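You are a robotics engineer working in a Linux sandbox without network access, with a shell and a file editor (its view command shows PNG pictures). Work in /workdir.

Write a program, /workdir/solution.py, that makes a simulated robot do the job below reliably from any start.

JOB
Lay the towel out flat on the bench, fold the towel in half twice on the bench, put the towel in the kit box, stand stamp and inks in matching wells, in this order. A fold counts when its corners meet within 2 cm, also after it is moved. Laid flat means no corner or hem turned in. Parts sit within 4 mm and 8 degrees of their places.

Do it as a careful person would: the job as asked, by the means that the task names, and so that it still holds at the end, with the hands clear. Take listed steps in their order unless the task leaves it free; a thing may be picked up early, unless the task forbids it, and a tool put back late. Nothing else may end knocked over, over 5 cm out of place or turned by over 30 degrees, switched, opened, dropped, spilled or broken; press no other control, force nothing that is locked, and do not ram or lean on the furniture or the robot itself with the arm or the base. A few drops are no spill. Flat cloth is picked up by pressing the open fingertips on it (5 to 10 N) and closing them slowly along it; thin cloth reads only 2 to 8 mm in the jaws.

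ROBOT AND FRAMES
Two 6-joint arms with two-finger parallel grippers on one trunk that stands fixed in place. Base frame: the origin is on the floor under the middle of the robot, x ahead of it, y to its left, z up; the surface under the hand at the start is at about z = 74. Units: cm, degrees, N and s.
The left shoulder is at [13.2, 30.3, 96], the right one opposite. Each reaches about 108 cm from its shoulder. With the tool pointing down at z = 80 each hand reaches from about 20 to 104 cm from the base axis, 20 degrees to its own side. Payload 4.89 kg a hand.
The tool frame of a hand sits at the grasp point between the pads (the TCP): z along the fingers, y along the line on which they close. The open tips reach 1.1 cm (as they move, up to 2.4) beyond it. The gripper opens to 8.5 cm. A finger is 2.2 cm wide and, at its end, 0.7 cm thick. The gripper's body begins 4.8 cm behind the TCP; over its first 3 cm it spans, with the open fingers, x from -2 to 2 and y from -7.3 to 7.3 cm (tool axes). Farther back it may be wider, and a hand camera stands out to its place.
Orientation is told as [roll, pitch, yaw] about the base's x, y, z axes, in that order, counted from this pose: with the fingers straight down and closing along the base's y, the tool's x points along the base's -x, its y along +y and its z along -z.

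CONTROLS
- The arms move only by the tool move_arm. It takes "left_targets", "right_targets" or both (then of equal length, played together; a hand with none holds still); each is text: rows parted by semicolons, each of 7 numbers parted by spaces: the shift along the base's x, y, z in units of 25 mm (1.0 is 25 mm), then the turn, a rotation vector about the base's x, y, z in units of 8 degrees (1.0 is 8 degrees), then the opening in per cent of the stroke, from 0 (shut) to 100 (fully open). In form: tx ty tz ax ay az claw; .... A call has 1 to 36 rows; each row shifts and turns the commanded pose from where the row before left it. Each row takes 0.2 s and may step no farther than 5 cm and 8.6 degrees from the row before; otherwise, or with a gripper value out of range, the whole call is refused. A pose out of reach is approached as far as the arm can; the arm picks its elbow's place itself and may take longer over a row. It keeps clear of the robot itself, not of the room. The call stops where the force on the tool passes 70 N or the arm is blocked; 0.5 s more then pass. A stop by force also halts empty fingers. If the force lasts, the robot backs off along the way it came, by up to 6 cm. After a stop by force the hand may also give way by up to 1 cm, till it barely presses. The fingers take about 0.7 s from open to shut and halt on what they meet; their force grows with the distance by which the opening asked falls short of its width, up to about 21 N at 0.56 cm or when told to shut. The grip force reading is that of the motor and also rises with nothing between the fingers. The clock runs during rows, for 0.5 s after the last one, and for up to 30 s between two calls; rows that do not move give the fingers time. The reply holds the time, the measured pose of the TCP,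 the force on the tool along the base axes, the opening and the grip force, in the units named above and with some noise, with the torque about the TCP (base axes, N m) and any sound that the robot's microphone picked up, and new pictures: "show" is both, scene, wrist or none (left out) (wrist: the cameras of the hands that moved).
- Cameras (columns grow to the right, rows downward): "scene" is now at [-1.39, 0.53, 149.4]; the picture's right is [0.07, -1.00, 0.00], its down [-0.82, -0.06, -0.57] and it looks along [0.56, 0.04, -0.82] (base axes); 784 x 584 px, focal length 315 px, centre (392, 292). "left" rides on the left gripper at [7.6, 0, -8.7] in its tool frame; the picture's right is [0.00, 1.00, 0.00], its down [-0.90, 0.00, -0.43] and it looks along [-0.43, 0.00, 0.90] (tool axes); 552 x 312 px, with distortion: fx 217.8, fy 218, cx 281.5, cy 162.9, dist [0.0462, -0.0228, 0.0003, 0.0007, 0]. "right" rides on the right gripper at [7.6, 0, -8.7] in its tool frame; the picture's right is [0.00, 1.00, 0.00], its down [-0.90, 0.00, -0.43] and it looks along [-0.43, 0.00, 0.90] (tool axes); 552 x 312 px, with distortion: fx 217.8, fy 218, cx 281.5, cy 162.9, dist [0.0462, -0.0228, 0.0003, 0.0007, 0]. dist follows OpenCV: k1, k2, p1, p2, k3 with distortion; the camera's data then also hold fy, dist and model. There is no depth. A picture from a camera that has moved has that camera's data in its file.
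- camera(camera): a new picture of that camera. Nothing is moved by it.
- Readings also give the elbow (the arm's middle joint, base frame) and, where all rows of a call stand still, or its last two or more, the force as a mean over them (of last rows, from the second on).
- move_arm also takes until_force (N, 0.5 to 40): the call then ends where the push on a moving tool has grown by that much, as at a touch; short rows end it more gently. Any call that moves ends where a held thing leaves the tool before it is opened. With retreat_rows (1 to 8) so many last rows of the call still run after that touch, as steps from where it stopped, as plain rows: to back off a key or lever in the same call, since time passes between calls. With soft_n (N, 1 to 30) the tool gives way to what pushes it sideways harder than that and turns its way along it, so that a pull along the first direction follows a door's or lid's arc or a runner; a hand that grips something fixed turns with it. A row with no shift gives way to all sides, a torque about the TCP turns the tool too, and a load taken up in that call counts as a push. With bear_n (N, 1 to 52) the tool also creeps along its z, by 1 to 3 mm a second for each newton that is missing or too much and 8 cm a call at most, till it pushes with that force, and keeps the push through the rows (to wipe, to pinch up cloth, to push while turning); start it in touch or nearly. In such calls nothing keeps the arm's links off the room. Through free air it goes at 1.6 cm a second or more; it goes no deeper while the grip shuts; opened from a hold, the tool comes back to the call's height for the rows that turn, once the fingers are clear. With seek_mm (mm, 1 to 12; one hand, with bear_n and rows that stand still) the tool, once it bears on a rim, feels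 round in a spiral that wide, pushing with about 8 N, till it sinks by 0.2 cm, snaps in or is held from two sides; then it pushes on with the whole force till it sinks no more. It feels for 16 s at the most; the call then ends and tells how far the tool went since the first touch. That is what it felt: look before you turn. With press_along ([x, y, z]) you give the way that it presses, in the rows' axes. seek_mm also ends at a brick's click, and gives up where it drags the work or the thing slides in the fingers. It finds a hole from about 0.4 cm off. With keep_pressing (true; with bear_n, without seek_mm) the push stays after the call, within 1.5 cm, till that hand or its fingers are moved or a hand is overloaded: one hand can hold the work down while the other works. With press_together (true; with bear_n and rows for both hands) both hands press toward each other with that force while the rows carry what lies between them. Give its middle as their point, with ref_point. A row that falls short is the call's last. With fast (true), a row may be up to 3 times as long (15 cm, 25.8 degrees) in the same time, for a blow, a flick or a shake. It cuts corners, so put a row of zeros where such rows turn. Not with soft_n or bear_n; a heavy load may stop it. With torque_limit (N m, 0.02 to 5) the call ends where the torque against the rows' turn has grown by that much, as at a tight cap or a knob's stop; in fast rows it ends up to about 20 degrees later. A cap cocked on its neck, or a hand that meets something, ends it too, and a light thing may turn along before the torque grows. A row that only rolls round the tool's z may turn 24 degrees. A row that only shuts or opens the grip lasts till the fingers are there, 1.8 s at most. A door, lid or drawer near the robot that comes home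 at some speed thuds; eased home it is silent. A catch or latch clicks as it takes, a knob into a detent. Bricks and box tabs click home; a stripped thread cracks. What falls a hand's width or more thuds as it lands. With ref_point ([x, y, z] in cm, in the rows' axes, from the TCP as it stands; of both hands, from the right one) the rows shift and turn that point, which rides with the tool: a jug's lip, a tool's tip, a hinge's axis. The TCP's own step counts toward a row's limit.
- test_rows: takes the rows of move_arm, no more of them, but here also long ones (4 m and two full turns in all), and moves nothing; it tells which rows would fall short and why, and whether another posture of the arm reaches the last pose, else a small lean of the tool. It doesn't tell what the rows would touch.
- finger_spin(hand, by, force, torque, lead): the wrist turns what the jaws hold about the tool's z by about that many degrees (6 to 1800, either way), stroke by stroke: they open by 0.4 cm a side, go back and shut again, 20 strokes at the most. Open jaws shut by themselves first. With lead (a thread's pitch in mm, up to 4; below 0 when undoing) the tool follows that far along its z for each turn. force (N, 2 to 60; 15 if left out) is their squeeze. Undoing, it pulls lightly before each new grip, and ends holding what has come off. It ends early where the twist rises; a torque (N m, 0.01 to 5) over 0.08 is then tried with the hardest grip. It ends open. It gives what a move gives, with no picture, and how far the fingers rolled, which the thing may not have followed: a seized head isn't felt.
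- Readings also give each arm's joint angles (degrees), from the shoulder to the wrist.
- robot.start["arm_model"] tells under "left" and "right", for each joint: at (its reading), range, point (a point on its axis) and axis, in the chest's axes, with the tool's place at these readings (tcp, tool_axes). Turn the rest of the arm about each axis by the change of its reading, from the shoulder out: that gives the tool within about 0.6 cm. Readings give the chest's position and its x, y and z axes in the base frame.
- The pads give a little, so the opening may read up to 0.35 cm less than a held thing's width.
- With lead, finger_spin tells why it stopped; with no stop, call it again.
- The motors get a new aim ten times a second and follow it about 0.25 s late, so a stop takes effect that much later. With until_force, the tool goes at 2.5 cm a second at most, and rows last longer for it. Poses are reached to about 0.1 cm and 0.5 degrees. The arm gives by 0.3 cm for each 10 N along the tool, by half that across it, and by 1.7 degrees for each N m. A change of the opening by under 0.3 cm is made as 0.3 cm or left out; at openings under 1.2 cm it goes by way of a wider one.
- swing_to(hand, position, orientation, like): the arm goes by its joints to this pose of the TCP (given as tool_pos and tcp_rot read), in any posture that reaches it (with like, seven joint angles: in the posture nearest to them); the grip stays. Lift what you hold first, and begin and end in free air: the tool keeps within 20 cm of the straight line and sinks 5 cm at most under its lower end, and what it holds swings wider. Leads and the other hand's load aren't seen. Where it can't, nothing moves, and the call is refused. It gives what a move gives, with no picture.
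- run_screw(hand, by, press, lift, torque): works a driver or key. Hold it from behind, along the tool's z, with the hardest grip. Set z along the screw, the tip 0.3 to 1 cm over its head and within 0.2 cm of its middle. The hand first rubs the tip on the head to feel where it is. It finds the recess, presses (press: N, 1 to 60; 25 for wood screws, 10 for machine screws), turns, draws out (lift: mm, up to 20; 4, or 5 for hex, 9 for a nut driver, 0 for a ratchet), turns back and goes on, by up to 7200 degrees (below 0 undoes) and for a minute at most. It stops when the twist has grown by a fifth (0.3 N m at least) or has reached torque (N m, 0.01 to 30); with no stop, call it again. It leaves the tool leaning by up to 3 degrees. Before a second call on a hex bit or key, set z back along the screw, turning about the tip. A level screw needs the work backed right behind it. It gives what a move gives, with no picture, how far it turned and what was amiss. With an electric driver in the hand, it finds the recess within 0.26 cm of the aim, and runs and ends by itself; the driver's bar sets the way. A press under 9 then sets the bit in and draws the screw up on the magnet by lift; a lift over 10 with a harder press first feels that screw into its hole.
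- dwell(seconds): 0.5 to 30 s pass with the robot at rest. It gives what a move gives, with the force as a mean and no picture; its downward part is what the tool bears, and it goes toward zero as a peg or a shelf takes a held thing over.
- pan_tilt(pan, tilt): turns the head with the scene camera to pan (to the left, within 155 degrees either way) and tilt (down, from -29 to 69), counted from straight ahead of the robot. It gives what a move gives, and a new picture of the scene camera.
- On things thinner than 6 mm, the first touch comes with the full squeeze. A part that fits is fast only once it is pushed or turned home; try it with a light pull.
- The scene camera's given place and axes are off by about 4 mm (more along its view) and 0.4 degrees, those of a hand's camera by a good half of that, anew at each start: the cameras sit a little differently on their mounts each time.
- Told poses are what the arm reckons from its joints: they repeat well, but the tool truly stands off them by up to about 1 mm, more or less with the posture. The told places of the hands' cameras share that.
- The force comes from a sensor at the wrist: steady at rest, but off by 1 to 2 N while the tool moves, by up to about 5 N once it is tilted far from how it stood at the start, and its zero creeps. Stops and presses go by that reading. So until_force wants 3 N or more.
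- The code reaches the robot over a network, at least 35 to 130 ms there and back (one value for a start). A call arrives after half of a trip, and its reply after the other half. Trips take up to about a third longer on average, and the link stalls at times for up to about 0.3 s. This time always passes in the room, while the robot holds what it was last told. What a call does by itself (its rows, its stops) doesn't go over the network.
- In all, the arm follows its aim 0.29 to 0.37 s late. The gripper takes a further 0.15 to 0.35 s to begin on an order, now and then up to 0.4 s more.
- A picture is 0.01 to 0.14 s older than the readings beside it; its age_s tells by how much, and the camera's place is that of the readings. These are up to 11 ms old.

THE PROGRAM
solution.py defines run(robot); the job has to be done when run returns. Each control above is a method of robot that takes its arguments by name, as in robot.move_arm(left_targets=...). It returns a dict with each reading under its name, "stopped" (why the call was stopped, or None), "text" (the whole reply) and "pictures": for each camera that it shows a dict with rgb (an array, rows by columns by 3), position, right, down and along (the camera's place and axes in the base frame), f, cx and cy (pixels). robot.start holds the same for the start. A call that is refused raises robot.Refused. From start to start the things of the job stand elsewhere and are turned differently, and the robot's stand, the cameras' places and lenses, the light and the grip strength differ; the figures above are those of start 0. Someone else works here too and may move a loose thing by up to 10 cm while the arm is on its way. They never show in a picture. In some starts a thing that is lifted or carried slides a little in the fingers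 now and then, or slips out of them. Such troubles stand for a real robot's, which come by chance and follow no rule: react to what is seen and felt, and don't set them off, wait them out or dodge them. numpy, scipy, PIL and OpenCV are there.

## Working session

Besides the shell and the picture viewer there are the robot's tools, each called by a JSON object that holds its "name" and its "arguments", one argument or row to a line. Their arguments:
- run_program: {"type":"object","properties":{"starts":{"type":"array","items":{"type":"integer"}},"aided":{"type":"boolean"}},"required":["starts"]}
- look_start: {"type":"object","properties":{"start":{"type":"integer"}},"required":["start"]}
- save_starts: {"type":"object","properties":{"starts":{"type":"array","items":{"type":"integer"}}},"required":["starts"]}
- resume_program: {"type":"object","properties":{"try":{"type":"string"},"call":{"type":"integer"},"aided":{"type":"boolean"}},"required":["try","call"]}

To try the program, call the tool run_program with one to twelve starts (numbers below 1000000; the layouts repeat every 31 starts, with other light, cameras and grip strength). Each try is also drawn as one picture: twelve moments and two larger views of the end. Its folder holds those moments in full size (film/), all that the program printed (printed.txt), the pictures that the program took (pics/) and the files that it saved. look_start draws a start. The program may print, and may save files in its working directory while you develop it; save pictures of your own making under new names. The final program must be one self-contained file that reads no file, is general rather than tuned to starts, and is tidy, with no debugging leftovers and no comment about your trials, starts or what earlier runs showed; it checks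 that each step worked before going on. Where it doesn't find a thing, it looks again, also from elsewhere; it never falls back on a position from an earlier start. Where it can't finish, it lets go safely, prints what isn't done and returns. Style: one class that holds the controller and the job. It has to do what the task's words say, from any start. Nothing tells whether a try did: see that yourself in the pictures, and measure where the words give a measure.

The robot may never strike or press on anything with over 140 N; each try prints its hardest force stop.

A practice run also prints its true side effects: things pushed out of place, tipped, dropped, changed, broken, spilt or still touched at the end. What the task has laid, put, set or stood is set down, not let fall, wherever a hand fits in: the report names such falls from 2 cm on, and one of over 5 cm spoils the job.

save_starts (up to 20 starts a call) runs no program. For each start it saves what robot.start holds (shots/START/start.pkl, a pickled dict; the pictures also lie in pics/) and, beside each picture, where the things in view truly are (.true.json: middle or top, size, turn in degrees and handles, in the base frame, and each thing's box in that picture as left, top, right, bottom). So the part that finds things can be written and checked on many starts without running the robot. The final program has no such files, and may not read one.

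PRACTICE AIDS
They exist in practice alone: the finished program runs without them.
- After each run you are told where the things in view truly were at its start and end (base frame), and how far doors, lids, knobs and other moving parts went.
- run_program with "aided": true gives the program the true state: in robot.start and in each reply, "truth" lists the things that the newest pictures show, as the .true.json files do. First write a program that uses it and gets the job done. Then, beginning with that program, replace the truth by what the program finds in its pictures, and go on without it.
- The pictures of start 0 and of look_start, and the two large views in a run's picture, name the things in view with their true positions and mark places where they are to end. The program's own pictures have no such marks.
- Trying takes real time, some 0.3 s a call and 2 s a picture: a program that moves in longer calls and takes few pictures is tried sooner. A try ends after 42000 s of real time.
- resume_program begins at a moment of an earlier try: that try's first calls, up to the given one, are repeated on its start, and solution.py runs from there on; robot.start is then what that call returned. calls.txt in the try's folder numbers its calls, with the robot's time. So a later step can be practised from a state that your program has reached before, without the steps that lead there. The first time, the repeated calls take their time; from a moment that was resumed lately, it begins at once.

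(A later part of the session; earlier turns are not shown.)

View /workdir/tmp/a.png

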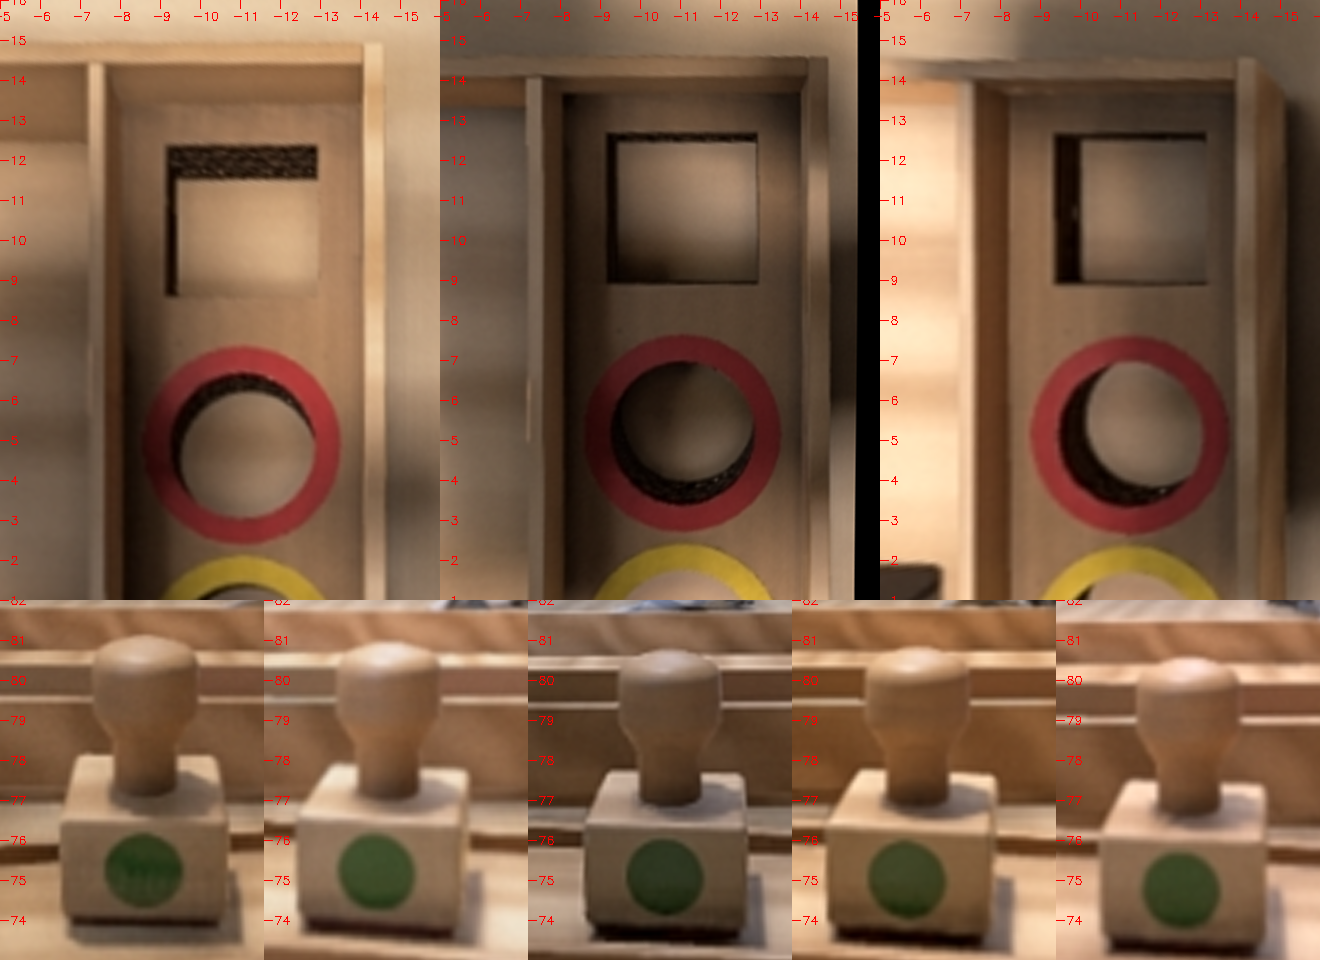

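```bash
cd /workdir/dev && cat > m2.py <<'EOF'
from vis import *
def tips(p):
    out=[]
    for u0,sg in((206,1),(358,-1)):
        a=p['rgb'][175:240,u0-30:u0+30].astype(np.float32)
        g=cv2.resize(cv2.GaussianBlur(1.6*a[...,0]-a[...,2],(0,0),.7),None,fx=4,fy=4,interpolation=cv2.INTER_CUBIC)
        lo,hi=np.percentile(g,10),np.percentile(g,70)
        m=(g<(lo+hi)/2).astype(np.uint8)
        m=cv2.morphologyEx(m,cv2.MORPH_OPEN,np.ones((9,9),np.uint8))
        n,lab,st,_=cv2.connectedComponentsWithStats(m); k=1+np.argmax(st[1:,4])
        x,y,w,h,_=st[k]
        out+= [u0-30+(x+w if sg>0 else x)/4-.5,175+y/4-.5]
    return np.array(out)
if __name__=='__main__':
    A=[]
    for s in range(40):
        d,T=shot(s)
        for h in('left','right'): A.append(tips(d['pictures'][h]))
    A=np.array(A); F=np.c_[(A[:,0]+A[:,2])/2,A[:,2]-A[:,0],(A[:,1]+A[:,3])/2,A[:,1]-A[:,3]]
    ok=(abs(F[:,3])<2.5)&(abs(F[:,1]-152)<10); print(ok.sum(),F[ok].mean(0),F[ok].std(0))
    for s in [3,6,10,13,17,24]:
        fs=sorted(glob.glob(f'../runs/007_start{s}/pics/*right.png'))
        A=np.array([tips(load(f)) for f in fs]); F=np.c_[(A[:,0]+A[:,2])/2,A[:,2]-A[:,0],(A[:,1]+A[:,3])/2]
        print(s,np.median(F,0),np.round(F[[0,1,7,8,9,10]].T,1).tolist())
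EOF
python3 m2.py
cat > m3.py <<'EOF'
from m2 import *
exec(open('m1.py').read().split('for s in')[0])
def fix(p,F):
    # nominal: inner edge depth and top edge
    d0=8.5*217.8/F0[1]; d=8.5*217.8/F[1]
    dt0=11.6; dt=dt0+d-d0
    sh=[-(F[0]-281.0)/217.8*d,(F0[2]-162.9)/218*dt0-(F[2]-162.9)/218*dt,d0-d]
    p['position']=p['position']+sh[0]*p['right']+sh[1]*p['down']+sh[2]*p['along']; p['cx']-=.5;p['cy']-=.5
    return p
import sys
F0=[float(v) for v in sys.argv[1:]]
for s in [3,6,10,13,17,24]:
    R=f'../runs/007_start{s}'; T=pickle.load(open(R+'/truth.pkl','rb')); k=np.array(T['kit box']['centre'])
    fs=sorted(glob.glob(R+'/pics/*right.png'))
    A=np.array([tips(load(f)) for f in fs]); F=np.median(np.c_[(A[:,0]+A[:,2])/2,A[:,2]-A[:,0],(A[:,1]+A[:,3])/2],0)
    obs={}
    for f in [fs[1],fs[2],fs[3]]+fs[7:]:
        p=fix(load(f),F); a=top(p,k[0]-16,k[0]+16,k[1]-15,k[1]-6,z=76.1,res=.05)
        for c,m in hue_masks(a).items():
            cs,_=cv2.findContours(m.astype(np.uint8),cv2.RETR_EXTERNAL,cv2.CHAIN_APPROX_NONE)
            if not cs or c!='red': continue
            q=max(cs,key=cv2.contourArea)
            (u,v),r=cv2.minEnclosingCircle(q)
            if cv2.contourArea(q)<.9*np.pi*r*r or r<30: continue
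            M=cv2.moments(q); u,v=M['m10']/M['m00'],M['m01']/M['m00']
            obs.setdefault(c,[]).append((p['position'],np.array([k[0]+16-v*.05,k[1]-6-u*.05,76.1]),np.sqrt(M['m00']/np.pi)*.05))
    for c,o in obs.items():
        A=sum(np.eye(3)-np.outer(b-a,b-a)/((b-a)@(b-a)) for a,b,r in o); B=sum((np.eye(3)-np.outer(b-a,b-a)/((b-a)@(b-a)))@a for a,b,r in o)
        print(s,np.round(np.linalg.solve(A,B)-[k[0],k[1],0],2),[np.round(b[:2]-k[:2],2).tolist() for a,b,r in o])
EOF
python3 m3.py 281 152.5 198.5
```

```text
49 [ 2.81441327e+02  1.50729592e+02  1.97257653e+02 -4.59183673e-02] [2.58886721 3.44484114 2.40553785 0.49660446]
3 [277.125 153.75  196.5  ] [[277.1, 277.1, 277.1, 276.9, 277.0, 277.1], [153.8, 153.8, 153.8, 154.2, 154.0, 153.8], [196.8, 196.5, 196.5, 196.5, 196.6, 185.4]]
6 [282.125 152.25  198.25 ] [[282.1, 282.1, 282.1, 281.9, 282.0, 282.2], [152.2, 152.2, 152.2, 153.2, 152.5, 152.5], [198.2, 198.2, 198.2, 198.0, 198.2, 186.5]]
10 [282.375 154.75  198.5  ] [[282.4, 282.4, 282.5, 282.4, 282.6, 282.5], [154.8, 154.8, 155.0, 155.2, 154.8, 154.5], [198.5, 198.6, 198.8, 198.5, 198.6, 186.6]]
13 [278.25 146.75 195.  ] [[278.2, 278.4, 278.4, 278.1, 278.4, 278.4], [147.0, 146.8, 146.8, 147.2, 146.8, 146.8], [195.1, 195.0, 195.0, 195.0, 195.0, 184.9]]
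17 [284.25 151.5  194.  ] [[284.2, 284.2, 284.2, 284.0, 284.4, 284.2], [151.5, 151.5, 151.5, 152.0, 151.8, 151.5], [194.1, 194.0, 194.0, 193.8, 194.0, 184.2]]
24 [280.875 150.5   190.75 ] [[285.2, 280.8, 280.9, 280.8, 280.9, 280.9], [142.0, 150.5, 150.8, 151.0, 150.8, 150.2], [190.6, 191.1, 191.0, 190.8, 191.0, 182.8]]
3 [  5.22 -10.8   76.6 ] [[5.58, -10.73], [5.51, -10.61], [5.25, -10.73], [5.06, -10.73], [5.1, -10.63], [5.14, -10.72]]
6 [  5.15 -10.89  76.35] [[5.18, -10.82], [5.16, -10.72], [5.26, -10.63], [5.11, -10.86], [5.09, -10.84], [5.23, -10.93]]
10 [  5.14 -10.69  76.4 ] [[5.4, -10.52], [5.27, -10.56], [5.13, -10.64], [5.07, -10.69], [5.04, -10.63], [5.09, -10.68]]
13 [  5.29 -10.85  76.49] [[5.55, -10.82], [5.43, -10.71], [5.52, -10.62], [5.32, -10.72], [5.18, -10.83], [5.14, -10.73], [5.31, -10.75]]
17 [  5.2  -10.8   76.47] [[5.44, -10.72], [5.28, -10.65], [5.41, -10.57], [5.06, -10.7], [5.12, -10.72]]
24 [  5.19 -10.9   76.49] [[5.45, -10.79], [5.33, -10.66], [5.25, -10.83], [5.1, -10.84], [5.09, -10.88], [5.13, -10.91]]
```

```bash
mkdir -p /workdir/src && cd /workdir/src && cat > 00_head.py <<'EOF'
"""Lay a towel flat, fold it twice, put it in the kit box, then seat the stamp and the inks.

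Units are cm, degrees and N, in the base frame.  A hand's pose is six numbers: the point where
its shut fingertips meet, its yaw, and its lean (a level vector toward which the fingers point,
as long as the angle by which they leave the vertical).
"""
from itertools import combinations, permutations
from types import SimpleNamespace

import cv2
import numpy as np
from scipy import ndimage
from scipy.optimize import least_squares
from scipy.spatial.transform import Rotation

HANDS = ("left", "right")
SIDE = {"left": 1.0, "right": -1.0}
OTHER = {"left": "right", "right": "left"}

BENCH_Z = 74.0
STROKE = 8.5                    # widest opening of the jaws
TIP = 2.4                       # from the TCP to the shut fingertips
ROOM = (15.0, 135.0, -105.0, 115.0)     # x and y bounds of the bench map

TOWEL_LONG, TOWEL_SHORT = 47.3, 35.4
CHECK, STRIPE = 5.91, 1.0       # pitch and width of the towel's woven stripes

WELL_PITCH = 5.4
WELL_Z = BENCH_Z + 2.3          # top of the insert that holds the wells
RING_RADIUS = 2.47
CAP_RADIUS = 1.8
POT_HEIGHT = 4.9
TRAY_Z = BENCH_Z + 0.5          # floor of the tray, and of the box
BOX_HALF = 14.5
INKS = ("red", "yellow", "green", "blue")


class KitJob:
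    """Controls the two arms and carries out the job."""

    def __init__(self, robot):
        self.robot = robot
        self.state = dict(robot.start)
        self.opening = {hand: self.state[hand + "_grip_width"] for hand in HANDS}
        self.arms = {hand: self.measure_arm(robot.start["arm_model"][hand]) for hand in HANDS}
        self.mount_error = {"left": np.zeros(3), "right": np.zeros(3), "scene": np.zeros(3)}
        self.bench = None
        self.box = None
        self.site = None

    # ------------------------------------------------------------------ small geometry

    @staticmethod
    def unit(vector):
        vector = np.asarray(vector, float)
        return vector / np.maximum(np.linalg.norm(vector, axis=-1, keepdims=True), 1e-9)

    @staticmethod
    def heading(vector):
        return float(np.degrees(np.arctan2(vector[1], vector[0])))

    @staticmethod
    def toward(degrees):
        return np.array([np.cos(np.radians(degrees)), np.sin(np.radians(degrees))])

    @staticmethod
    def leftward(vector):
        return np.array([-vector[1], vector[0]])

    @staticmethod
    def wrap(degrees, period=360.0):
        return (degrees + period / 2) % period - period / 2

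    @staticmethod
    def gap(a, b):
        return float(np.linalg.norm(np.asarray(a)[:2] - np.asarray(b)[:2]))

    @staticmethod
    def at(point, z, yaw, lean=(0.0, 0.0)):
        return np.array([point[0], point[1], z, yaw, lean[0], lean[1]], float)

    @staticmethod
    def shifted(pose, by=(0.0, 0.0), z=None):
        pose = np.array(pose, float)
        pose[:2] += by
        if z is not None:
            pose[2] = z
        return pose

EOF
cat > 10_arm.py <<'EOF'
    # ------------------------------------------------------------------ arm model

    def measure_arm(self, model):
        """Link lengths and offsets of one arm, from the robot's own description."""
        points = np.array(model["point"]) + self.state["chest position"]
        normal = np.array(model["axis"][1])
        base, shoulder, _, elbow, wrist, _, flange = points

        def in_plane(vector):
            return np.linalg.norm(vector - normal * (vector @ normal))

        tcp = np.array(model["tcp"]) + self.state["chest position"]
        knuckle = (flange - wrist) @ model["axis"][5]
        return SimpleNamespace(
            base=base, upper=in_plane(elbow - shoulder), fore=in_plane(wrist - elbow),
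            offset=(points[5] - base) @ normal, knuckle=abs(knuckle),
            hand=abs((tcp - wrist) @ model["axis"][6]) + TIP)

    @staticmethod
    def turn_of(pose):
        lean = Rotation.from_rotvec([pose[5], -pose[4], 0.0], degrees=True)
        return lean * Rotation.from_euler("z", pose[3], degrees=True)

    def fingers_of(self, pose):
        angle = np.radians(np.hypot(pose[4], pose[5]))
        return np.append(np.sin(angle) * self.unit(pose[4:6]), -np.cos(angle))

    def pose(self, hand):
        """The hand's present pose, with its yaw counted the way that the wrist can turn."""
        turn = Rotation.from_euler("xyz", self.state[hand + "_tcp_rot"], degrees=True)
        fingers = turn.apply([0.0, 0.0, -1.0])
        lean = np.degrees(np.arccos(np.clip(-fingers[2], -1, 1))) * self.unit(fingers[:2])
        tip = np.array(self.state[hand + "_tool_pos"]) + TIP * fingers
        pose = self.at(tip, tip[2], 0.0, lean)
        pose[3] = (self.turn_of(pose).inv() * turn).as_rotvec(degrees=True)[2]
        return self.unwound(hand, pose)

    def unwound(self, hand, pose):
        bearing = self.posture(hand, pose).bearing
        return self.at(pose, pose[2], bearing + self.wrap(pose[3] - bearing), pose[4:6])

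    def posture(self, hand, pose):
        """Where the arm's joints are for a pose, and how much reach it has to spare."""
        arm = self.arms[hand]
        fingers = self.fingers_of(pose)
        knuckle = pose[:3] - arm.hand * fingers
        out = (knuckle - arm.base)[:2]
        skew = np.arcsin(np.clip(arm.offset / np.linalg.norm(out), -1, 1))
        bearing = self.heading(out) - np.degrees(skew)
        ahead = np.append(self.toward(bearing), 0.0)
        normal = np.append(self.toward(bearing + 90), 0.0)
        corner = knuckle - arm.knuckle * self.unit(np.cross(fingers, normal))
        wrist = corner - arm.offset * normal
        span = np.linalg.norm(wrist - arm.base)
        cosine = (arm.upper ** 2 + span ** 2 - arm.fore ** 2) / (2 * arm.upper * span)
        rise = np.arctan2(wrist[2] - arm.base[2], (wrist - arm.base) @ ahead)
        rise += np.arccos(np.clip(cosine, -1, 1))
        elbow = arm.base + arm.upper * (np.cos(rise) * ahead + [0.0, 0.0, np.sin(rise)])
        return SimpleNamespace(bearing=bearing, spare=arm.upper + arm.fore - span, elbow=elbow,
                               wrist=wrist, corner=corner, knuckle=knuckle,
                               inboard=arm.offset * normal)

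    def reachable(self, hand, pose):
        return self.posture(hand, pose).spare >= 0.7

    def leaned(self, hand, pose, way=None):
        """The pose, leaning just as far as the arm needs to reach it (outward unless told)."""
        if self.reachable(hand, pose):
            return pose
        if way is None:
            way = self.unit(pose[:2] - self.arms[hand].base[:2])
        change = np.array([0, 0, 0, 0, way[0], way[1]])
        high = max(range(10, 81, 10), key=lambda a: self.posture(hand, pose + a * change).spare)
        low = 0.0
        for _ in range(8):
            middle = (low + high) / 2
            if self.reachable(hand, pose + middle * change):
                high = middle
            else:
                low = middle
        return pose + high * change

    def body(self, hand, pose, opening):
        """Spheres (x, y, z, radius) that cover the arm and its hand."""
        joints, base = self.posture(hand, pose), self.arms[hand].base
        turn = self.turn_of(pose)
        camera_side, closing, back = turn.apply([[-1, 0, 0], [0, 1, 0], [0, 0, 1]])
        tip, inboard = pose[:3], joints.inboard
        limbs = [(base + inboard, joints.elbow + inboard, 7.5),
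                 (joints.elbow + inboard, joints.elbow, 7.5),
                 (joints.elbow, joints.wrist, 5.0),
                 (joints.wrist - 0.1 * inboard, joints.corner, 5.0),
                 (1.2 * joints.corner - 0.2 * joints.knuckle, joints.knuckle, 4.7),
                 (joints.knuckle + 2 * back, tip + 11 * back, 4.7),
                 (tip + 11.5 * back - 2.5 * camera_side, tip + 12 * back + 8 * camera_side, 3.0)]
        for sign in (-1, 1):
            root = tip + 8 * back + sign * (2.5 + 0.3 * opening) * closing
            limbs.append((tip + back + sign * opening / 2 * closing, root, 2.2))
        spheres = []
        for start, end, radius in limbs:
            count = int(np.linalg.norm(end - start) / (0.6 * radius)) + 2
            spheres += [[*centre, radius] for centre in np.linspace(start, end, count)]
        return np.array(spheres)

    def room_between(self, poses, opening=4.0):
        """The clear distance between the two arms at these poses."""
        left, right = (self.body(hand, poses[hand], opening) for hand in HANDS)
        distance = np.linalg.norm(left[:, None, :3] - right[None, :, :3], axis=2)
        return float((distance - left[:, None, 3] - right[None, :, 3]).min())

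    # ------------------------------------------------------------------ motion

    def call(self, control, **arguments):
        reply = getattr(self.robot, control)(**arguments)
        self.state.update(reply)
        return reply

    def send(self, rows, **options):
        targets = {hand + "_targets": "; ".join(" ".join(f"{value:.4f}" for value in row)
                                                for row in own) for hand, own in rows.items()}
        return self.call("move_arm", **targets, **options)

    def rows_along(self, hand, poses):
        turns = Rotation.concatenate([self.turn_of(pose) for pose in poses])
        tcp = poses[:, :3] - TIP * turns.apply([0.0, 0.0, -1.0])
        steps = (turns[1:] * turns[:-1].inv()).as_rotvec(degrees=True)
        claw = np.full(len(steps), np.clip(100 * self.opening[hand] / STROKE, 0, 100))
        return np.column_stack([np.diff(tcp, axis=0) / 2.5, steps / 8, claw])

    def timed(self, paths, step, ease):
        """Turn waypoints into one pose a row, in step for both hands and smoothed over `ease`."""
        routes = {}
        for hand, waypoints in paths.items():
            stops = [self.pose(hand)]
            stops += [self.unwound(hand, self.leaned(hand, pose)) for pose in waypoints]
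            legs = [np.linspace(a, b, 13)[1:] for a, b in zip(stops, stops[1:])]
            routes[hand] = np.array(stops[:1] + [self.leaned(hand, p) for p in np.vstack(legs)])
        effort = 1e-6
        for hand, route in routes.items():
            rows = self.rows_along(hand, route)
            effort = np.maximum(effort, np.linalg.norm(rows[:, :3], axis=1) * 2.5 / step)
            effort = np.maximum(effort, np.linalg.norm(rows[:, 3:6], axis=1))
        clock = np.concatenate([[0.0], np.cumsum(effort)])
        ticks = np.linspace(0.0, clock[-1], int(np.ceil(clock[-1])) + 1)
        ticks = np.pad(ticks, ease - 1, mode="edge")
        window = np.ones(ease) / ease
        return {hand: np.column_stack([np.convolve(np.interp(ticks, clock, column), window, "valid")
                                       for column in route.T]) for hand, route in routes.items()}

    def move(self, paths, step=4.5, ease=2, opening=None, **options):
        """Lead each hand through its waypoints.  True if nothing stopped it and it got there."""
        if opening is not None:
            self.opening.update({hand: opening for hand in paths})
        routes = self.timed(paths, step, ease)
        for first in range(0, len(next(iter(routes.values()))) - 1, 35):
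            rows = {}
            for hand, route in routes.items():
                part = route[first + 1:first + 36]
                part = part + np.outer(np.linspace(1, 0, len(part) + 1)[1:],
                                       self.pose(hand) - route[first])
                rows[hand] = self.rows_along(hand, np.vstack([self.pose(hand), part, part[-1]]))
            try:
                if self.send(rows, **options)["stopped"]:
                    return False
            except self.robot.Refused:
                return False
        return all(np.linalg.norm(self.pose(hand)[:3] - route[-1, :3]) < 1.5
                   for hand, route in routes.items())

    def go(self, paths, **options):
        """A move that has to arrive."""
        if not self.move(paths, **options):
            raise RuntimeError(self.state["stopped"] or "a hand did not get to its place")

    def set_jaws(self, hands, opening):
        self.opening.update({hand: opening for hand in hands})
        self.send({hand: [[0, 0, 0, 0, 0, 0, 100 * opening / STROKE]] for hand in hands})

    def width(self, hand):
        return self.state[hand + "_grip_width"]

    def travel(self, goals, over=BENCH_Z + 12, **options):
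        """Take empty hands to their goals, high enough to pass over all that is on the bench."""
        paths = {}
        for hand, goal in goals.items():
            start = self.pose(hand)
            paths[hand] = [self.shifted(start, z=max(start[2], over)),
                           self.shifted(goal, z=max(goal[2], over)), goal]
        if len(goals) == 1:
            (hand, goal), = goals.items()
            self.make_way(hand, [self.pose(hand)] + paths[hand])
        self.go(paths, **options)

    def make_way(self, hand, waypoints):
        """Park the idle arm if it stands in the way of the working one."""
        idle = OTHER[hand]
        poses = np.vstack([np.linspace(a, b, 5) for a, b in zip(waypoints, waypoints[1:])])
        if any(self.room_between({hand: self.leaned(hand, pose), idle: self.pose(idle)}, STROKE) < 6
               for pose in poses):
            self.park(idle)

    def park(self, hand):
        start = self.pose(hand)
        home = self.at(self.arms[hand].base[:2] + [42.0, -4.0 * SIDE[hand]], BENCH_Z + 26, 0.0)
        if hand == "left":
            home[1] += 18.0
        self.go({hand: [self.shifted(start, z=max(start[2], BENCH_Z + 14)), home]})

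EOF
cat > 20_see.py <<'EOF'
    # ------------------------------------------------------------------ cameras

    def picture(self, camera):
        return self.prepared(camera, self.call("camera", camera=camera)["pictures"][camera])

    def prepared(self, camera, raw):
        """A picture with its corrected camera, and a mask of the pixels that aren't robot."""
        axes = np.array([raw["right"], raw["down"], raw["along"]], float)
        picture = SimpleNamespace(
            rgb=np.asarray(raw["rgb"], np.float32), axes=axes,
            position=np.asarray(raw["position"]) + self.mount_error[camera] @ axes,
            focal=np.array([raw["f"], raw.get("fy", raw["f"])]),
            centre=np.array([raw["cx"], raw["cy"]]) - 0.5, dist=raw.get("dist", np.zeros(5)))
        picture.clear = np.ones(picture.rgb.shape[:2], np.uint8)
        ball = self.unit([point for point in np.ndindex(3, 3, 3) if point != (1, 1, 1)]
                         - np.ones(3))
        for hand in HANDS:
            if hand == camera:
                solids = self.own_fingers(hand)
            else:
                solids = [sphere[:3] + 1.25 * sphere[3] * ball
                          for sphere in self.body(hand, self.pose(hand), self.width(hand))]
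            for solid in solids:
                pixels = self.project(picture, solid)
                pixels = pixels[np.isfinite(pixels).all(axis=1)].astype(np.int32)
                if len(pixels) > 2:
                    cv2.fillConvexPoly(picture.clear, cv2.convexHull(pixels), 0)
        return picture

    def own_fingers(self, hand):
        """Corner points of convex solids that cover a hand's fingers, for its own camera."""
        pose, half = self.pose(hand), self.width(hand) / 2
        short = 1.3 * (2 * half / STROKE) ** 2.5
        pad = [(half - 0.25, short - 0.25), (half + 1.2, short - 0.25),
               (half - 0.25, short + 4), (half + 2.0, short + 4)]
        link = [(half - 0.8, short + 3.5), (half + 4.2, short + 3.2), (half + 4.2, 9), (-0.1, 9)]
        return [pose[:3] + self.turn_of(pose).apply([(x, sign * y, z) for y, z in outline
                                                     for x in (-depth, depth)])
                for sign in (-1, 1) for outline, depth in ((pad, 1.3), (link, 2.1))]

    @staticmethod
    def project(picture, points):
        """Pixels of base-frame points; NaN for those far outside the view."""
        local = (np.asarray(points, float) - picture.position) @ picture.axes.T
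        depth = np.where(local[..., 2] > 0.5, local[..., 2], np.nan)
        x, y = local[..., 0] / depth, local[..., 1] / depth
        k1, k2, p1, p2, k3 = picture.dist
        r = np.minimum(x * x + y * y, 2.6)
        gain = 1 + r * (k1 + r * (k2 + r * k3))
        bent = np.stack([x * gain + 2 * p1 * x * y + p2 * (r + 2 * x * x),
                         y * gain + 2 * p2 * x * y + p1 * (r + 2 * y * y)], axis=-1)
        return picture.centre + picture.focal * np.clip(bent, -30, 30)

    def sample(self, picture, points):
        """The colours that a picture shows at a 2-D array of points, and which it really sees."""
        pixels = np.nan_to_num(self.project(picture, points), nan=-9.0).astype(np.float32)
        rgb = cv2.remap(picture.rgb, pixels, None, cv2.INTER_LINEAR, borderMode=cv2.BORDER_REPLICATE)
        return rgb, cv2.remap(picture.clear, pixels, None, cv2.INTER_NEAREST) > 0

    @staticmethod
    def grid(bounds, cell, z):
        """A level raster of points: rows run along x and columns along y."""
        x, y = np.mgrid[bounds[0]:bounds[1]:cell, bounds[2]:bounds[3]:cell]
        return SimpleNamespace(origin=np.array([bounds[0], bounds[2]]), cell=cell,
                               points=np.dstack([x, y, np.full_like(x, z)]))

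    def grid_around(self, point, half, cell, z):
        return self.grid((point[0] - half, point[0] + half, point[1] - half, point[1] + half),
                         cell, z)

    @staticmethod
    def read(grid, layer, points):
        """Values of a raster at base-frame points."""
        index = (np.asarray(points)[..., :2] - grid.origin) / grid.cell
        values = ndimage.map_coordinates(layer, index.reshape(-1, 2).T, order=1, mode="nearest")
        return values.reshape(index.shape[:-1])

    @staticmethod
    def warmth(rgb):
        """Red over blue, in logs: high on wood, near zero on the towel, below it on stripes."""
        red, green, blue = np.moveaxis(np.log(rgb + 4.0), -1, 0)
        burnt = np.clip((rgb[..., 0] - 240) / 12, 0, 1)
        return red - blue + burnt * np.maximum(2.2 * (green - blue) - (red - blue), 0)

    @staticmethod
    def ink_strength(rgb, ink):
        """How strongly each pixel shows an ink's colour; above zero counts as that colour."""
        red, green, blue = np.moveaxis(np.log(rgb + 12.0), -1, 0)
        return {"red": np.minimum(red - green - 0.36, 1.5 * (red - green) - (red - blue) - 0.05),
                "yellow": np.minimum(2 * green - blue - red - 0.3, red - green + 0.12),
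                "green": np.minimum(green - red - 0.13, 3 * (green - blue) + 0.15),
                "blue": np.minimum(blue - red - 0.35, 3 * (blue - green) - 0.3)}[ink]

    @staticmethod
    def disc(radius):
        return cv2.getStructuringElement(cv2.MORPH_ELLIPSE, (2 * radius + 1, 2 * radius + 1))

    def tidied(self, mask, opened, closed=0):
        mask = cv2.morphologyEx(mask.astype(np.uint8), cv2.MORPH_CLOSE, self.disc(closed))
        return cv2.morphologyEx(mask, cv2.MORPH_OPEN, self.disc(opened)) > 0

    @staticmethod
    def largest(mask, weight=None):
        labels, count = ndimage.label(mask)
        if not count:
            return np.zeros(mask.shape, bool)
        sizes = ndimage.sum(mask if weight is None else weight, labels, range(1, count + 1))
        return labels == 1 + np.argmax(sizes)

    def fingertip_pixels(self, picture):
        """Middle column, spacing and top row of the wide-open fingertips; None if unclear."""
        found = []
        for sign in (-1, 1):
            column, row = (picture.centre + [76 * sign, 38]).astype(int)
            patch = picture.rgb[row - 25:row + 40, column - 30:column + 30]
            shade = cv2.GaussianBlur(1.6 * patch[..., 0] - patch[..., 2], (0, 0), 0.7)
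            shade = cv2.resize(shade, None, fx=4, fy=4, interpolation=cv2.INTER_CUBIC)
            dark = self.largest(self.tidied(shade < np.percentile(shade, [10, 70]).mean(), 4))
            x, y, wide, _ = cv2.boundingRect(dark.astype(np.uint8))
            found.append((column - 30.5 + (x + wide * (sign < 0)) / 4, row - 25.5 + y / 4, y))
        (u0, v0, top0), (u1, v1, top1) = found
        if abs(v0 - v1) > 1.6 or abs(u1 - u0 - 151) > 12 or min(top0, top1) < 8:
            return None
        return (u0 + u1) / 2, u1 - u0, (v0 + v1) / 2

    def calibrate(self, hand, pictures):
        """Find how a hand's camera sits on its mount from where it sees its own fingertips."""
        seen = [tips for tips in map(self.fingertip_pixels, pictures) if tips]
        if not seen:
            return
        column, spacing, row = np.median(seen, axis=0)
        focal, centre = pictures[0].focal, pictures[0].centre
        depth = STROKE * focal[0] / spacing
        self.mount_error[hand] = np.array([(centre[0] - column) / focal[0] * depth,
                                           1.86 - (row - centre[1]) / focal[1] * (depth - 0.6),
                                           12.25 - depth])

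    def viewpoint(self, hand, target, distance, yaw, aside=(0.0, 0.0)):
        """A pose whose camera has the target in the part of its picture above the fingers."""
        outward = self.unit(target[:2] - self.arms[hand].base[:2])
        for lean in range(0, 60, 3):
            pose = self.at(target, 0.0, yaw, lean * outward)
            sight, mount = self.turn_of(pose).apply([[0.15, 0, -0.99], [-7.6, 0, 8.7 + TIP]])
            pose[:3] = np.append(target[:2] + aside, BENCH_Z) - distance * sight - mount
            if self.posture(hand, pose).spare > 2:
                break
        return pose

EOF
cat > 30_survey.py <<'EOF'
    # ------------------------------------------------------------------ the bench

    def survey(self):
        """Map the bench and find the box and the towel, looking from more places if need be."""
        pictures = {camera: [self.picture(camera)] for camera in (*HANDS, "scene")}
        starts = {hand: self.pose(hand)[1] for hand in HANDS}
        for ahead, spread, pan in ((60.0, 0.0, 25.0), (66.0, 12.0, -25.0), (52.0, -8.0, 50.0)):
            self.go({hand: [self.at((ahead, starts[hand] + 6 + spread * (hand == "left")),
                                    BENCH_Z + 42, -70 * SIDE[hand])] for hand in HANDS},
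                    opening=STROKE)
            reply = self.call("pan_tilt", pan=pan, tilt=48.0)
            pictures["scene"].append(self.prepared("scene", reply["pictures"]["scene"]))
            for hand in HANDS:
                pictures[hand].append(self.picture(hand))
                self.calibrate(hand, pictures[hand])
            self.bench = self.map_bench(sum(pictures.values(), []))
            if self.bench.towel is not None and self.bench.kit is not None:
                break
        else:
            raise RuntimeError("the towel or the kit is nowhere to be seen")
        self.find_kit(self.bench.kit)
        self.mark_obstacles()
        self.site = self.choose_site()

    def map_bench(self, pictures):
        """Join pictures into a top view: the bench top, the towel, the kit and other things."""
        grid = self.grid(ROOM, 0.5, BENCH_Z)
        seen, cold, vivid, inked = (np.zeros(grid.points.shape[:2]) for _ in range(4))
        for picture in pictures:
            rgb, valid = self.sample(picture, grid.points)
            rgb = cv2.GaussianBlur(rgb, (0, 0), 0.7)
            warmth = self.warmth(rgb)
            warm = valid & (warmth > 0.17) & (warmth < 0.6)
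            if warm.sum() < 500:
                continue
            wood = np.median(warmth[warm])
            seen += valid
            cold += valid & (warmth < wood - 0.18)
            vivid += valid & (warmth > wood + 0.35)
            inked += valid & (np.maximum(self.ink_strength(rgb, "red"),
                                         self.ink_strength(rgb, "green")) > 0)
        wooden = self.largest(self.tidied((seen > 0) & (cold <= 0.25 * seen), 7))
        top = np.zeros(wooden.shape, np.uint8)
        if wooden.any():
            cv2.fillConvexPoly(top, cv2.convexHull(cv2.findNonZero(wooden.astype(np.uint8))), 1)
        inside = self.inside_edges(grid, wooden, top)
        heap = self.largest(self.tidied((inside > 1.5) & (cold > 0.6 * seen), 2))
        kit = (inked > 0) & (inside > 1.5)
        return SimpleNamespace(
            grid=grid, inside=inside,
            clutter=self.tidied((vivid > 0.5 * seen) & (inside > 1.5), 2),
            towel=grid.points[heap][:, :2].mean(axis=0) if heap.sum() > 250 else None,
            kit=np.median(grid.points[kit][:, :2], axis=0) if kit.sum() > 40 else None)

    def inside_edges(self, grid, wooden, hull):
        """For each cell, how far it lies inside the rectangle that fits the wooden top."""
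        if not wooden.any():
            return np.zeros(wooden.shape)
        points = grid.points[..., :2]
        rim = points[wooden & ~ndimage.binary_erosion(wooden)]
        rim = rim[(rim[:, 0] < ROOM[1] - 2) & (rim[:, 1] > ROOM[2] + 2)]

        def crowding(angle):
            counts = [np.bincount((rim @ self.toward(angle + turn) + 300).astype(int))
                      for turn in (0, 90)]
            return sum((count ** 2).sum() for count in counts)

        angle = max(np.arange(-45, 45, 0.5), key=crowding)
        inside = np.full(wooden.shape, np.inf)
        for turn in (0, 90, 180, 270):
            way = self.toward(angle + turn)
            counts, edges = np.histogram(points[wooden] @ way, np.arange(-200.25, 200, 0.5))
            counts = ndimage.uniform_filter1d(counts.astype(float), 3)
            edge = edges[1:][counts > 0.3 * np.percentile(counts[counts > 1], 75)].max()
            inside = np.minimum(inside, edge - points @ way)
        return inside

    def round_things(self, picture, grid, ink, radius, hollow):
        """Middles of an ink's rings (hollow) or caps that a picture shows on a level plane."""
        rgb, valid = self.sample(picture, grid.points)
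        strength = cv2.GaussianBlur(self.ink_strength(rgb, ink), (0, 0), 0.08 / grid.cell)
        mask = ((strength > 0) & valid).astype(np.float32)
        reach = int((radius + 0.7) / grid.cell)
        distance = grid.cell * np.hypot(*np.mgrid[-reach:reach + 1, -reach:reach + 1])
        filled = (distance < radius - 0.1) & (distance > (radius - 0.55) * hollow - 0.01)
        around = (distance > radius + 0.25) & (distance < radius + 0.7)
        core = distance < 1.3
        kernel = filled / filled.sum() - 0.6 * around / around.sum() - hollow * core / core.sum()
        match = cv2.filter2D(mask, -1, kernel.astype(np.float32), borderType=cv2.BORDER_CONSTANT)
        match = cv2.GaussianBlur(match, (0, 0), 0.1 / grid.cell)
        best = np.unravel_index(match.argmax(), match.shape)
        return grid.points[best][:2] if match[best] > (0.45 if hollow else 0.62) else None

    def box_in(self, picture, near):
        """The kit box, placed by its row of coloured rings; None unless three of them show."""
        grid = self.grid_around(near, 28, 0.1, WELL_Z)
        rings = {rank: self.round_things(picture, grid, ink, RING_RADIUS, True)
                 for rank, ink in enumerate(INKS)}
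        rings = {rank: ring for rank, ring in rings.items() if ring is not None}
        if len(rings) < 3:
            return None
        slope, first = np.polyfit(list(rings), list(rings.values()), 1)
        if (abs(np.linalg.norm(slope) - WELL_PITCH) > 0.3
                or any(self.gap(first + rank * slope, ring) > 0.4 for rank, ring in rings.items())):
            return None
        along = -self.unit(slope)
        across = self.leftward(along)
        middle = first + 1.5 * slope
        wells = {name: middle + (2.5 - rank) * WELL_PITCH * along
                 for rank, name in enumerate(("stamp", *INKS))}
        centre = wells["yellow"] + 0.2 * along + 10.9 * across
        return SimpleNamespace(along=along, across=across, wells=wells, centre=centre,
                               bay=centre + 3.3 * across)

    def find_kit(self, near):
        """Look down on the box and the pots with the right hand's camera."""
        for aside, distance in (((0, 0), 42), ((0, 10), 46), ((-8, -8), 50), ((8, 0), 54)):
            self.travel({"right": self.viewpoint("right", near + aside, distance, 90.0)},
                        opening=STROKE)
            picture = self.picture("right")
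            self.box = self.box_in(picture, near)
            grid = self.grid_around(near, 32, 0.1, TRAY_Z + POT_HEIGHT)
            self.pots = {ink: self.round_things(picture, grid, ink, CAP_RADIUS, False)
                         for ink in INKS}
            if self.box and all(pot is not None for pot in self.pots.values()):
                return
        raise RuntimeError("the kit box or a pot was not found")

    def mark_obstacles(self):
        """Add to the map how far each cell is from the box, the tray and other things."""
        points = self.bench.grid.points[..., :2]
        taken = self.bench.clutter.copy()
        box = (points - self.box.centre) @ np.column_stack([self.box.along, self.box.across])
        taken |= np.abs(box).max(axis=2) < BOX_HALF
        pots = np.array(list(self.pots.values()))
        axes = np.linalg.svd(pots - pots.mean(axis=0))[2].T
        taken |= ((points @ axes > (pots @ axes).min(axis=0) - [2.8, 3.5])
                  & (points @ axes < (pots @ axes).max(axis=0) + [2.8, 3.5])).all(axis=2)
        self.bench.clear = self.bench.grid.cell * (ndimage.distance_transform_edt(~taken)
                                                   - ndimage.distance_transform_edt(taken))

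    def clearance(self, points):
        return self.read(self.bench.grid, self.bench.clear, points)

    def on_bench(self, points):
        return self.read(self.bench.grid, self.bench.inside, points)

    def choose_site(self):
        """The free part of the bench where both hands get at the spread towel best."""
        centres = self.bench.grid.points[::2, ::2, :2].reshape(-1, 2)
        centres = centres[np.minimum(self.clearance(centres), self.on_bench(centres)) > 16]
        if not len(centres):
            raise RuntimeError("there is no room to spread the towel")
        rim = np.array([(a, b) for a in np.linspace(-1, 1, 11) for b in np.linspace(-1, 1, 9)
                        if 1 in (abs(a), abs(b))]) * [TOWEL_LONG / 2, TOWEL_SHORT / 2]
        best = None
        for angle in range(-45, 46, 5):
            ahead, left = self.toward(angle), self.toward(angle + 90)
            outline = centres[:, None] + rim @ [left, ahead]
            margins = [self.clearance(outline).min(axis=1) - 1.5,
                       self.on_bench(outline).min(axis=1) - 2.5]
            for hand in HANDS:
                side = centres + SIDE[hand] * (TOWEL_LONG / 2 - 1) * left
                near, far = (side + way * (TOWEL_SHORT / 2 - 1) * ahead for way in (-1, 1))
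                stretch = np.linalg.norm(far - self.arms[hand].base[:2], axis=1)
                margins += [self.clearance(near) - 4.0, 0.5 * (105.0 - stretch)]
            score = -np.exp(-0.6 * np.array(margins)).sum(axis=0) - 1e-4 * abs(angle)
            if best is None or score.max() > best.score:
                best = SimpleNamespace(score=score.max(), centre=centres[score.argmax()],
                                       ahead=ahead, left=left, angle=float(angle))
        return best

EOF
cat > ../dev/build.sh <<'EOF'
#!/bin/bash
# usage: build.sh [wrapper files]
cd /workdir; cat src/*.py > dev/core.py; cat dev/core.py "$@" > solution.py; python3 -m py_compile solution.py
EOF
chmod +x ../dev/build.sh; ../dev/build.sh; cd ../dev; cat > t1.py <<'EOF'
from vis import *
from core import *
ims=[]
for s in [0,5,16,22]:
    d,T=shot(s); j=KitJob(SimpleNamespace(start=d))
    if s<6: print(j.arms,[ (np.round(j.posture(h,j.pose(h)).elbow,1),d[h+'_elbow']) for h in HANDS])
    ps=[j.prepared(c,d['pictures'][c]) for c in('scene','left','right')]
    for p in ps[:2]:
        a=p.rgb[:,:,::-1].copy(); a[p.clear==0]=a[p.clear==0]*.6+[0,0,100]; ims.append(cv2.resize(a.astype(np.uint8),(440,300)))
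    b=j.map_bench(ps)
    ims.append(np.dstack([(b.inside>0)*120,b.clutter*255,b.inside*0]).astype(np.uint8)[::-1,::-1].copy())
mont(ims,'../tmp/a.png',3)
for s in range(31):
    d,T=shot(s); j=KitJob(SimpleNamespace(start=d)); bx,by,_=T['bench_top']['top']
    j.bench=b=j.map_bench([j.prepared(c,d['pictures'][c]) for c in('scene','left','right')])
    e=j.on_bench(np.array([[bx-41.5,by],[bx-41.5,by+60],[bx-30,by+79],[bx+20,by+79]]))
    P=b.grid.points; b.inside=np.minimum(41.5-abs(P[...,0]-bx),79-abs(P[...,1]-by))
    j.box=SimpleNamespace(centre=np.array(T['kit box']['centre'][:2]),along=np.array([1.,0]),across=np.array([0,1.]))
    j.pots={k:np.array(T[k+' ink pot']['centre'][:2]) for k in INKS}; j.mark_obstacles(); S=j.choose_site()
    print(s,(bx,by),np.round(e,1),np.round(b.towel-T['towel']['centre'][:2]) if b.towel is not None else None,np.round(b.kit-T['kit box']['centre'][:2]),S.centre,S.angle,round(S.score,2),[round(j.gap(S.centre+SIDE[h]*22.6*S.left+16.7*S.ahead,j.arms[h].base)) for h in HANDS])
EOF
python3 t1.py
```

```text
{'left': namespace(base=array([ 6.01, 41.99, 96.  ]), upper=np.float64(42.49613545726862), fore=np.float64(39.20264907564149), offset=np.float64(-13.404579000000005), knuckle=np.float64(9.993402000000001), hand=np.float64(26.606326000000006)), 'right': namespace(base=array([  6.01, -42.01,  96.  ]), upper=np.float64(42.503481948686904), fore=np.float64(39.207197971163104), offset=np.float64(13.402823999999999), knuckle=np.float64(9.995354000000006), hand=np.float64(26.60683499999999))} [(array([  2.3,  39.7, 138.3]), [2.71, 39.17, 138.31]), (array([ 21.3, -32.4, 134.5]), [21.0, -31.8, 134.51])]
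{'left': namespace(base=array([ 6., 42., 96.]), upper=np.float64(42.4988794906432), fore=np.float64(39.1959000865762), offset=np.float64(-13.394009999999996), knuckle=np.float64(10.002570000000004), hand=np.float64(26.612830000000006)), 'right': namespace(base=array([  6., -42.,  96.]), upper=np.float64(42.502113239127205), fore=np.float64(39.203808488402956), offset=np.float64(13.399807999999998), knuckle=np.float64(9.998986999999994), hand=np.float64(26.604083000000003))} [(array([ 18.9,  35.6, 136. ]), [18.61, 35.01, 135.99]), (array([  1.1, -40.3, 138.2]), [1.29, -39.59, 138.21])]
0 (67.3, 15.5) [ 7.8  8.9 -3.1 -2.2] [ 1. -1.] [  6. -16.] [73. 59.] -45.0 -0.42 [97, 96]
1 (82.3, -29.5) [15.8 16.3 -0.3  0.1] [3. 0.] [-21.  10.] [65. 20.] 0.0 -0.28 [76, 85]
2 (67.3, 10.5) [6.  5.4 0.9 0.5] [3. 0.] [  9. -22.] [73. 54.] -45.0 -0.34 [96, 93]
3 (82.3, -19.5) [ 1.4  1.9 -1.3 -0.9] [3. 1.] [  7. -22.] [65. 30.] 0.0 -0.29 [76, 90]
4 (87.3, -14.5) [1.5 1.5 0.2 0.2] [ 1. -0.] [  8. -22.] [70. 35.] 0.0 -0.37 [82, 97]
5 (97.3, -34.5) [2.3 1.8 0.7 0.2] [2. 1.] [  7. -25.] [80. 15.] 0.0 -0.38 [91, 97]
6 (87.3, -24.5) [17.8 17.2  0.8  0.3] [2. 2.] [-22.   8.] [70. 25.] 0.0 -0.3 [81, 92]
7 (77.3, -24.5) [12.5 12.5 -1.8 -1.8] [1. 1.] [-9. -8.] [60. 25.] 0.0 -0.28 [71, 83]
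8 (67.3, -24.5) [2.8 2.2 1.4 1. ] [1. 2.] [ 10. -22.] [76. 19.] -25.0 -0.21 [95, 83]
9 (92.3, -29.5) [ 1.1  1.  -0.8 -0.8] [2. 0.] [  8. -24.] [75. 20.] 0.0 -0.32 [86, 94]
10 (92.3, -29.5) [3.3 2.8 1.2 0.8] [3. 1.] [  6. -20.] [75. 20.] 0.0 -0.32 [86, 94]
11 (62.3, -9.5) [2.1 1.6 2.5 2. ] [1. 2.] [  8. -25.] [79.  6.] 0.0 -0.17 [91, 93]
12 (62.3, 10.5) [ 3.   3.  -3.2 -3.2] [1. 1.] [  6. -16.] [69. 53.] -30.0 -0.24 [92, 94]
13 (62.3, 10.5) [2.  2.  0.8 0.8] [ 0. -0.] [  8. -22.] [69. 53.] -30.0 -0.24 [92, 94]
14 (62.3, 10.5) [3.  2.4 1.  0.5] [1. 2.] [  7. -22.] [69. 53.] -30.0 -0.24 [92, 94]
15 (97.3, -24.5) [ 2.8  3.4 -3.7 -3.2] [ 1. -0.] [  9. -26.] [79. 25.] 0.0 -0.55 [90, 100]
16 (72.3, 20.5) [2.2 1.1 2.  1.2] None [ -2. -23.] [76. 62.] -45.0 -1.13 [101, 101]
17 (102.3, -19.5) [ 1.   1.  -0.3 -0.3] [3. 2.] [  7. -20.] [84. 29.] -5.0 -1.54 [97, 104]
18 (72.3, 15.5) [12.5 10.2 -8.8 -8.8] [ 1. -2.] [  4. -14.] [75. 59.] -40.0 -0.77 [99, 99]
19 (82.3, -19.5) [ 3.5  3.5 -0.8 -0.8] [2. 0.] [  7. -25.] [65. 30.] 0.0 -0.29 [76, 90]
20 (77.3, -24.5) [3.  3.  0.8 0.7] [1. 0.] [  8. -22.] [60. 25.] 0.0 -0.28 [71, 83]
21 (67.3, 10.5) [6.5 6.5 0.2 0.2] [1. 1.] [  6. -20.] [73. 54.] -45.0 -0.35 [96, 93]
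22 (77.3, 10.5) [2.  2.  0.2 0.2] [3. 4.] [  7. -23.] [62. 58.] -10.0 -0.94 [84, 101]
23 (72.3, 20.5) [12.5 10.9  1.7  0.4] [-33. -17.] [  4. -14.] [76. 62.] -45.0 -1.13 [101, 101]
24 (97.3, -24.5) [3.5 2.4 1.6 0.7] [3. 8.] [  9. -22.] [79. 25.] 0.0 -0.55 [90, 100]
25 (82.3, -39.5) [ 1.6  1.5 -0.2 -0.3] [2. 0.] [  7. -24.] [65. 10.] 0.0 -0.27 [76, 81]
26 (72.3, -19.5) [11.  11.  -0.8 -0.8] [2. 1.] [  6. -22.] [57. 30.] 0.0 -0.28 [69, 84]
27 (82.3, -19.5) [1.  1.  0.2 0.2] [0. 0.] [  8. -26.] [65. 30.] 0.0 -0.29 [76, 90]
28 (77.3, -24.5) [11.  11.   1.2  1.2] [3. 2.] [ -9. -10.] [60. 25.] 0.0 -0.28 [71, 83]
29 (87.3, -54.5) [ 1.1  1.  -0.3 -0.3] [ 2. -0.] [  9. -22.] [70. -5.] 0.0 -0.28 [84, 82]
30 (82.3, -29.5) [1.5 2.6 0.2 1. ] [2. 2.] [  7. -24.] [65. 20.] 0.0 -0.28 [76, 85]
```

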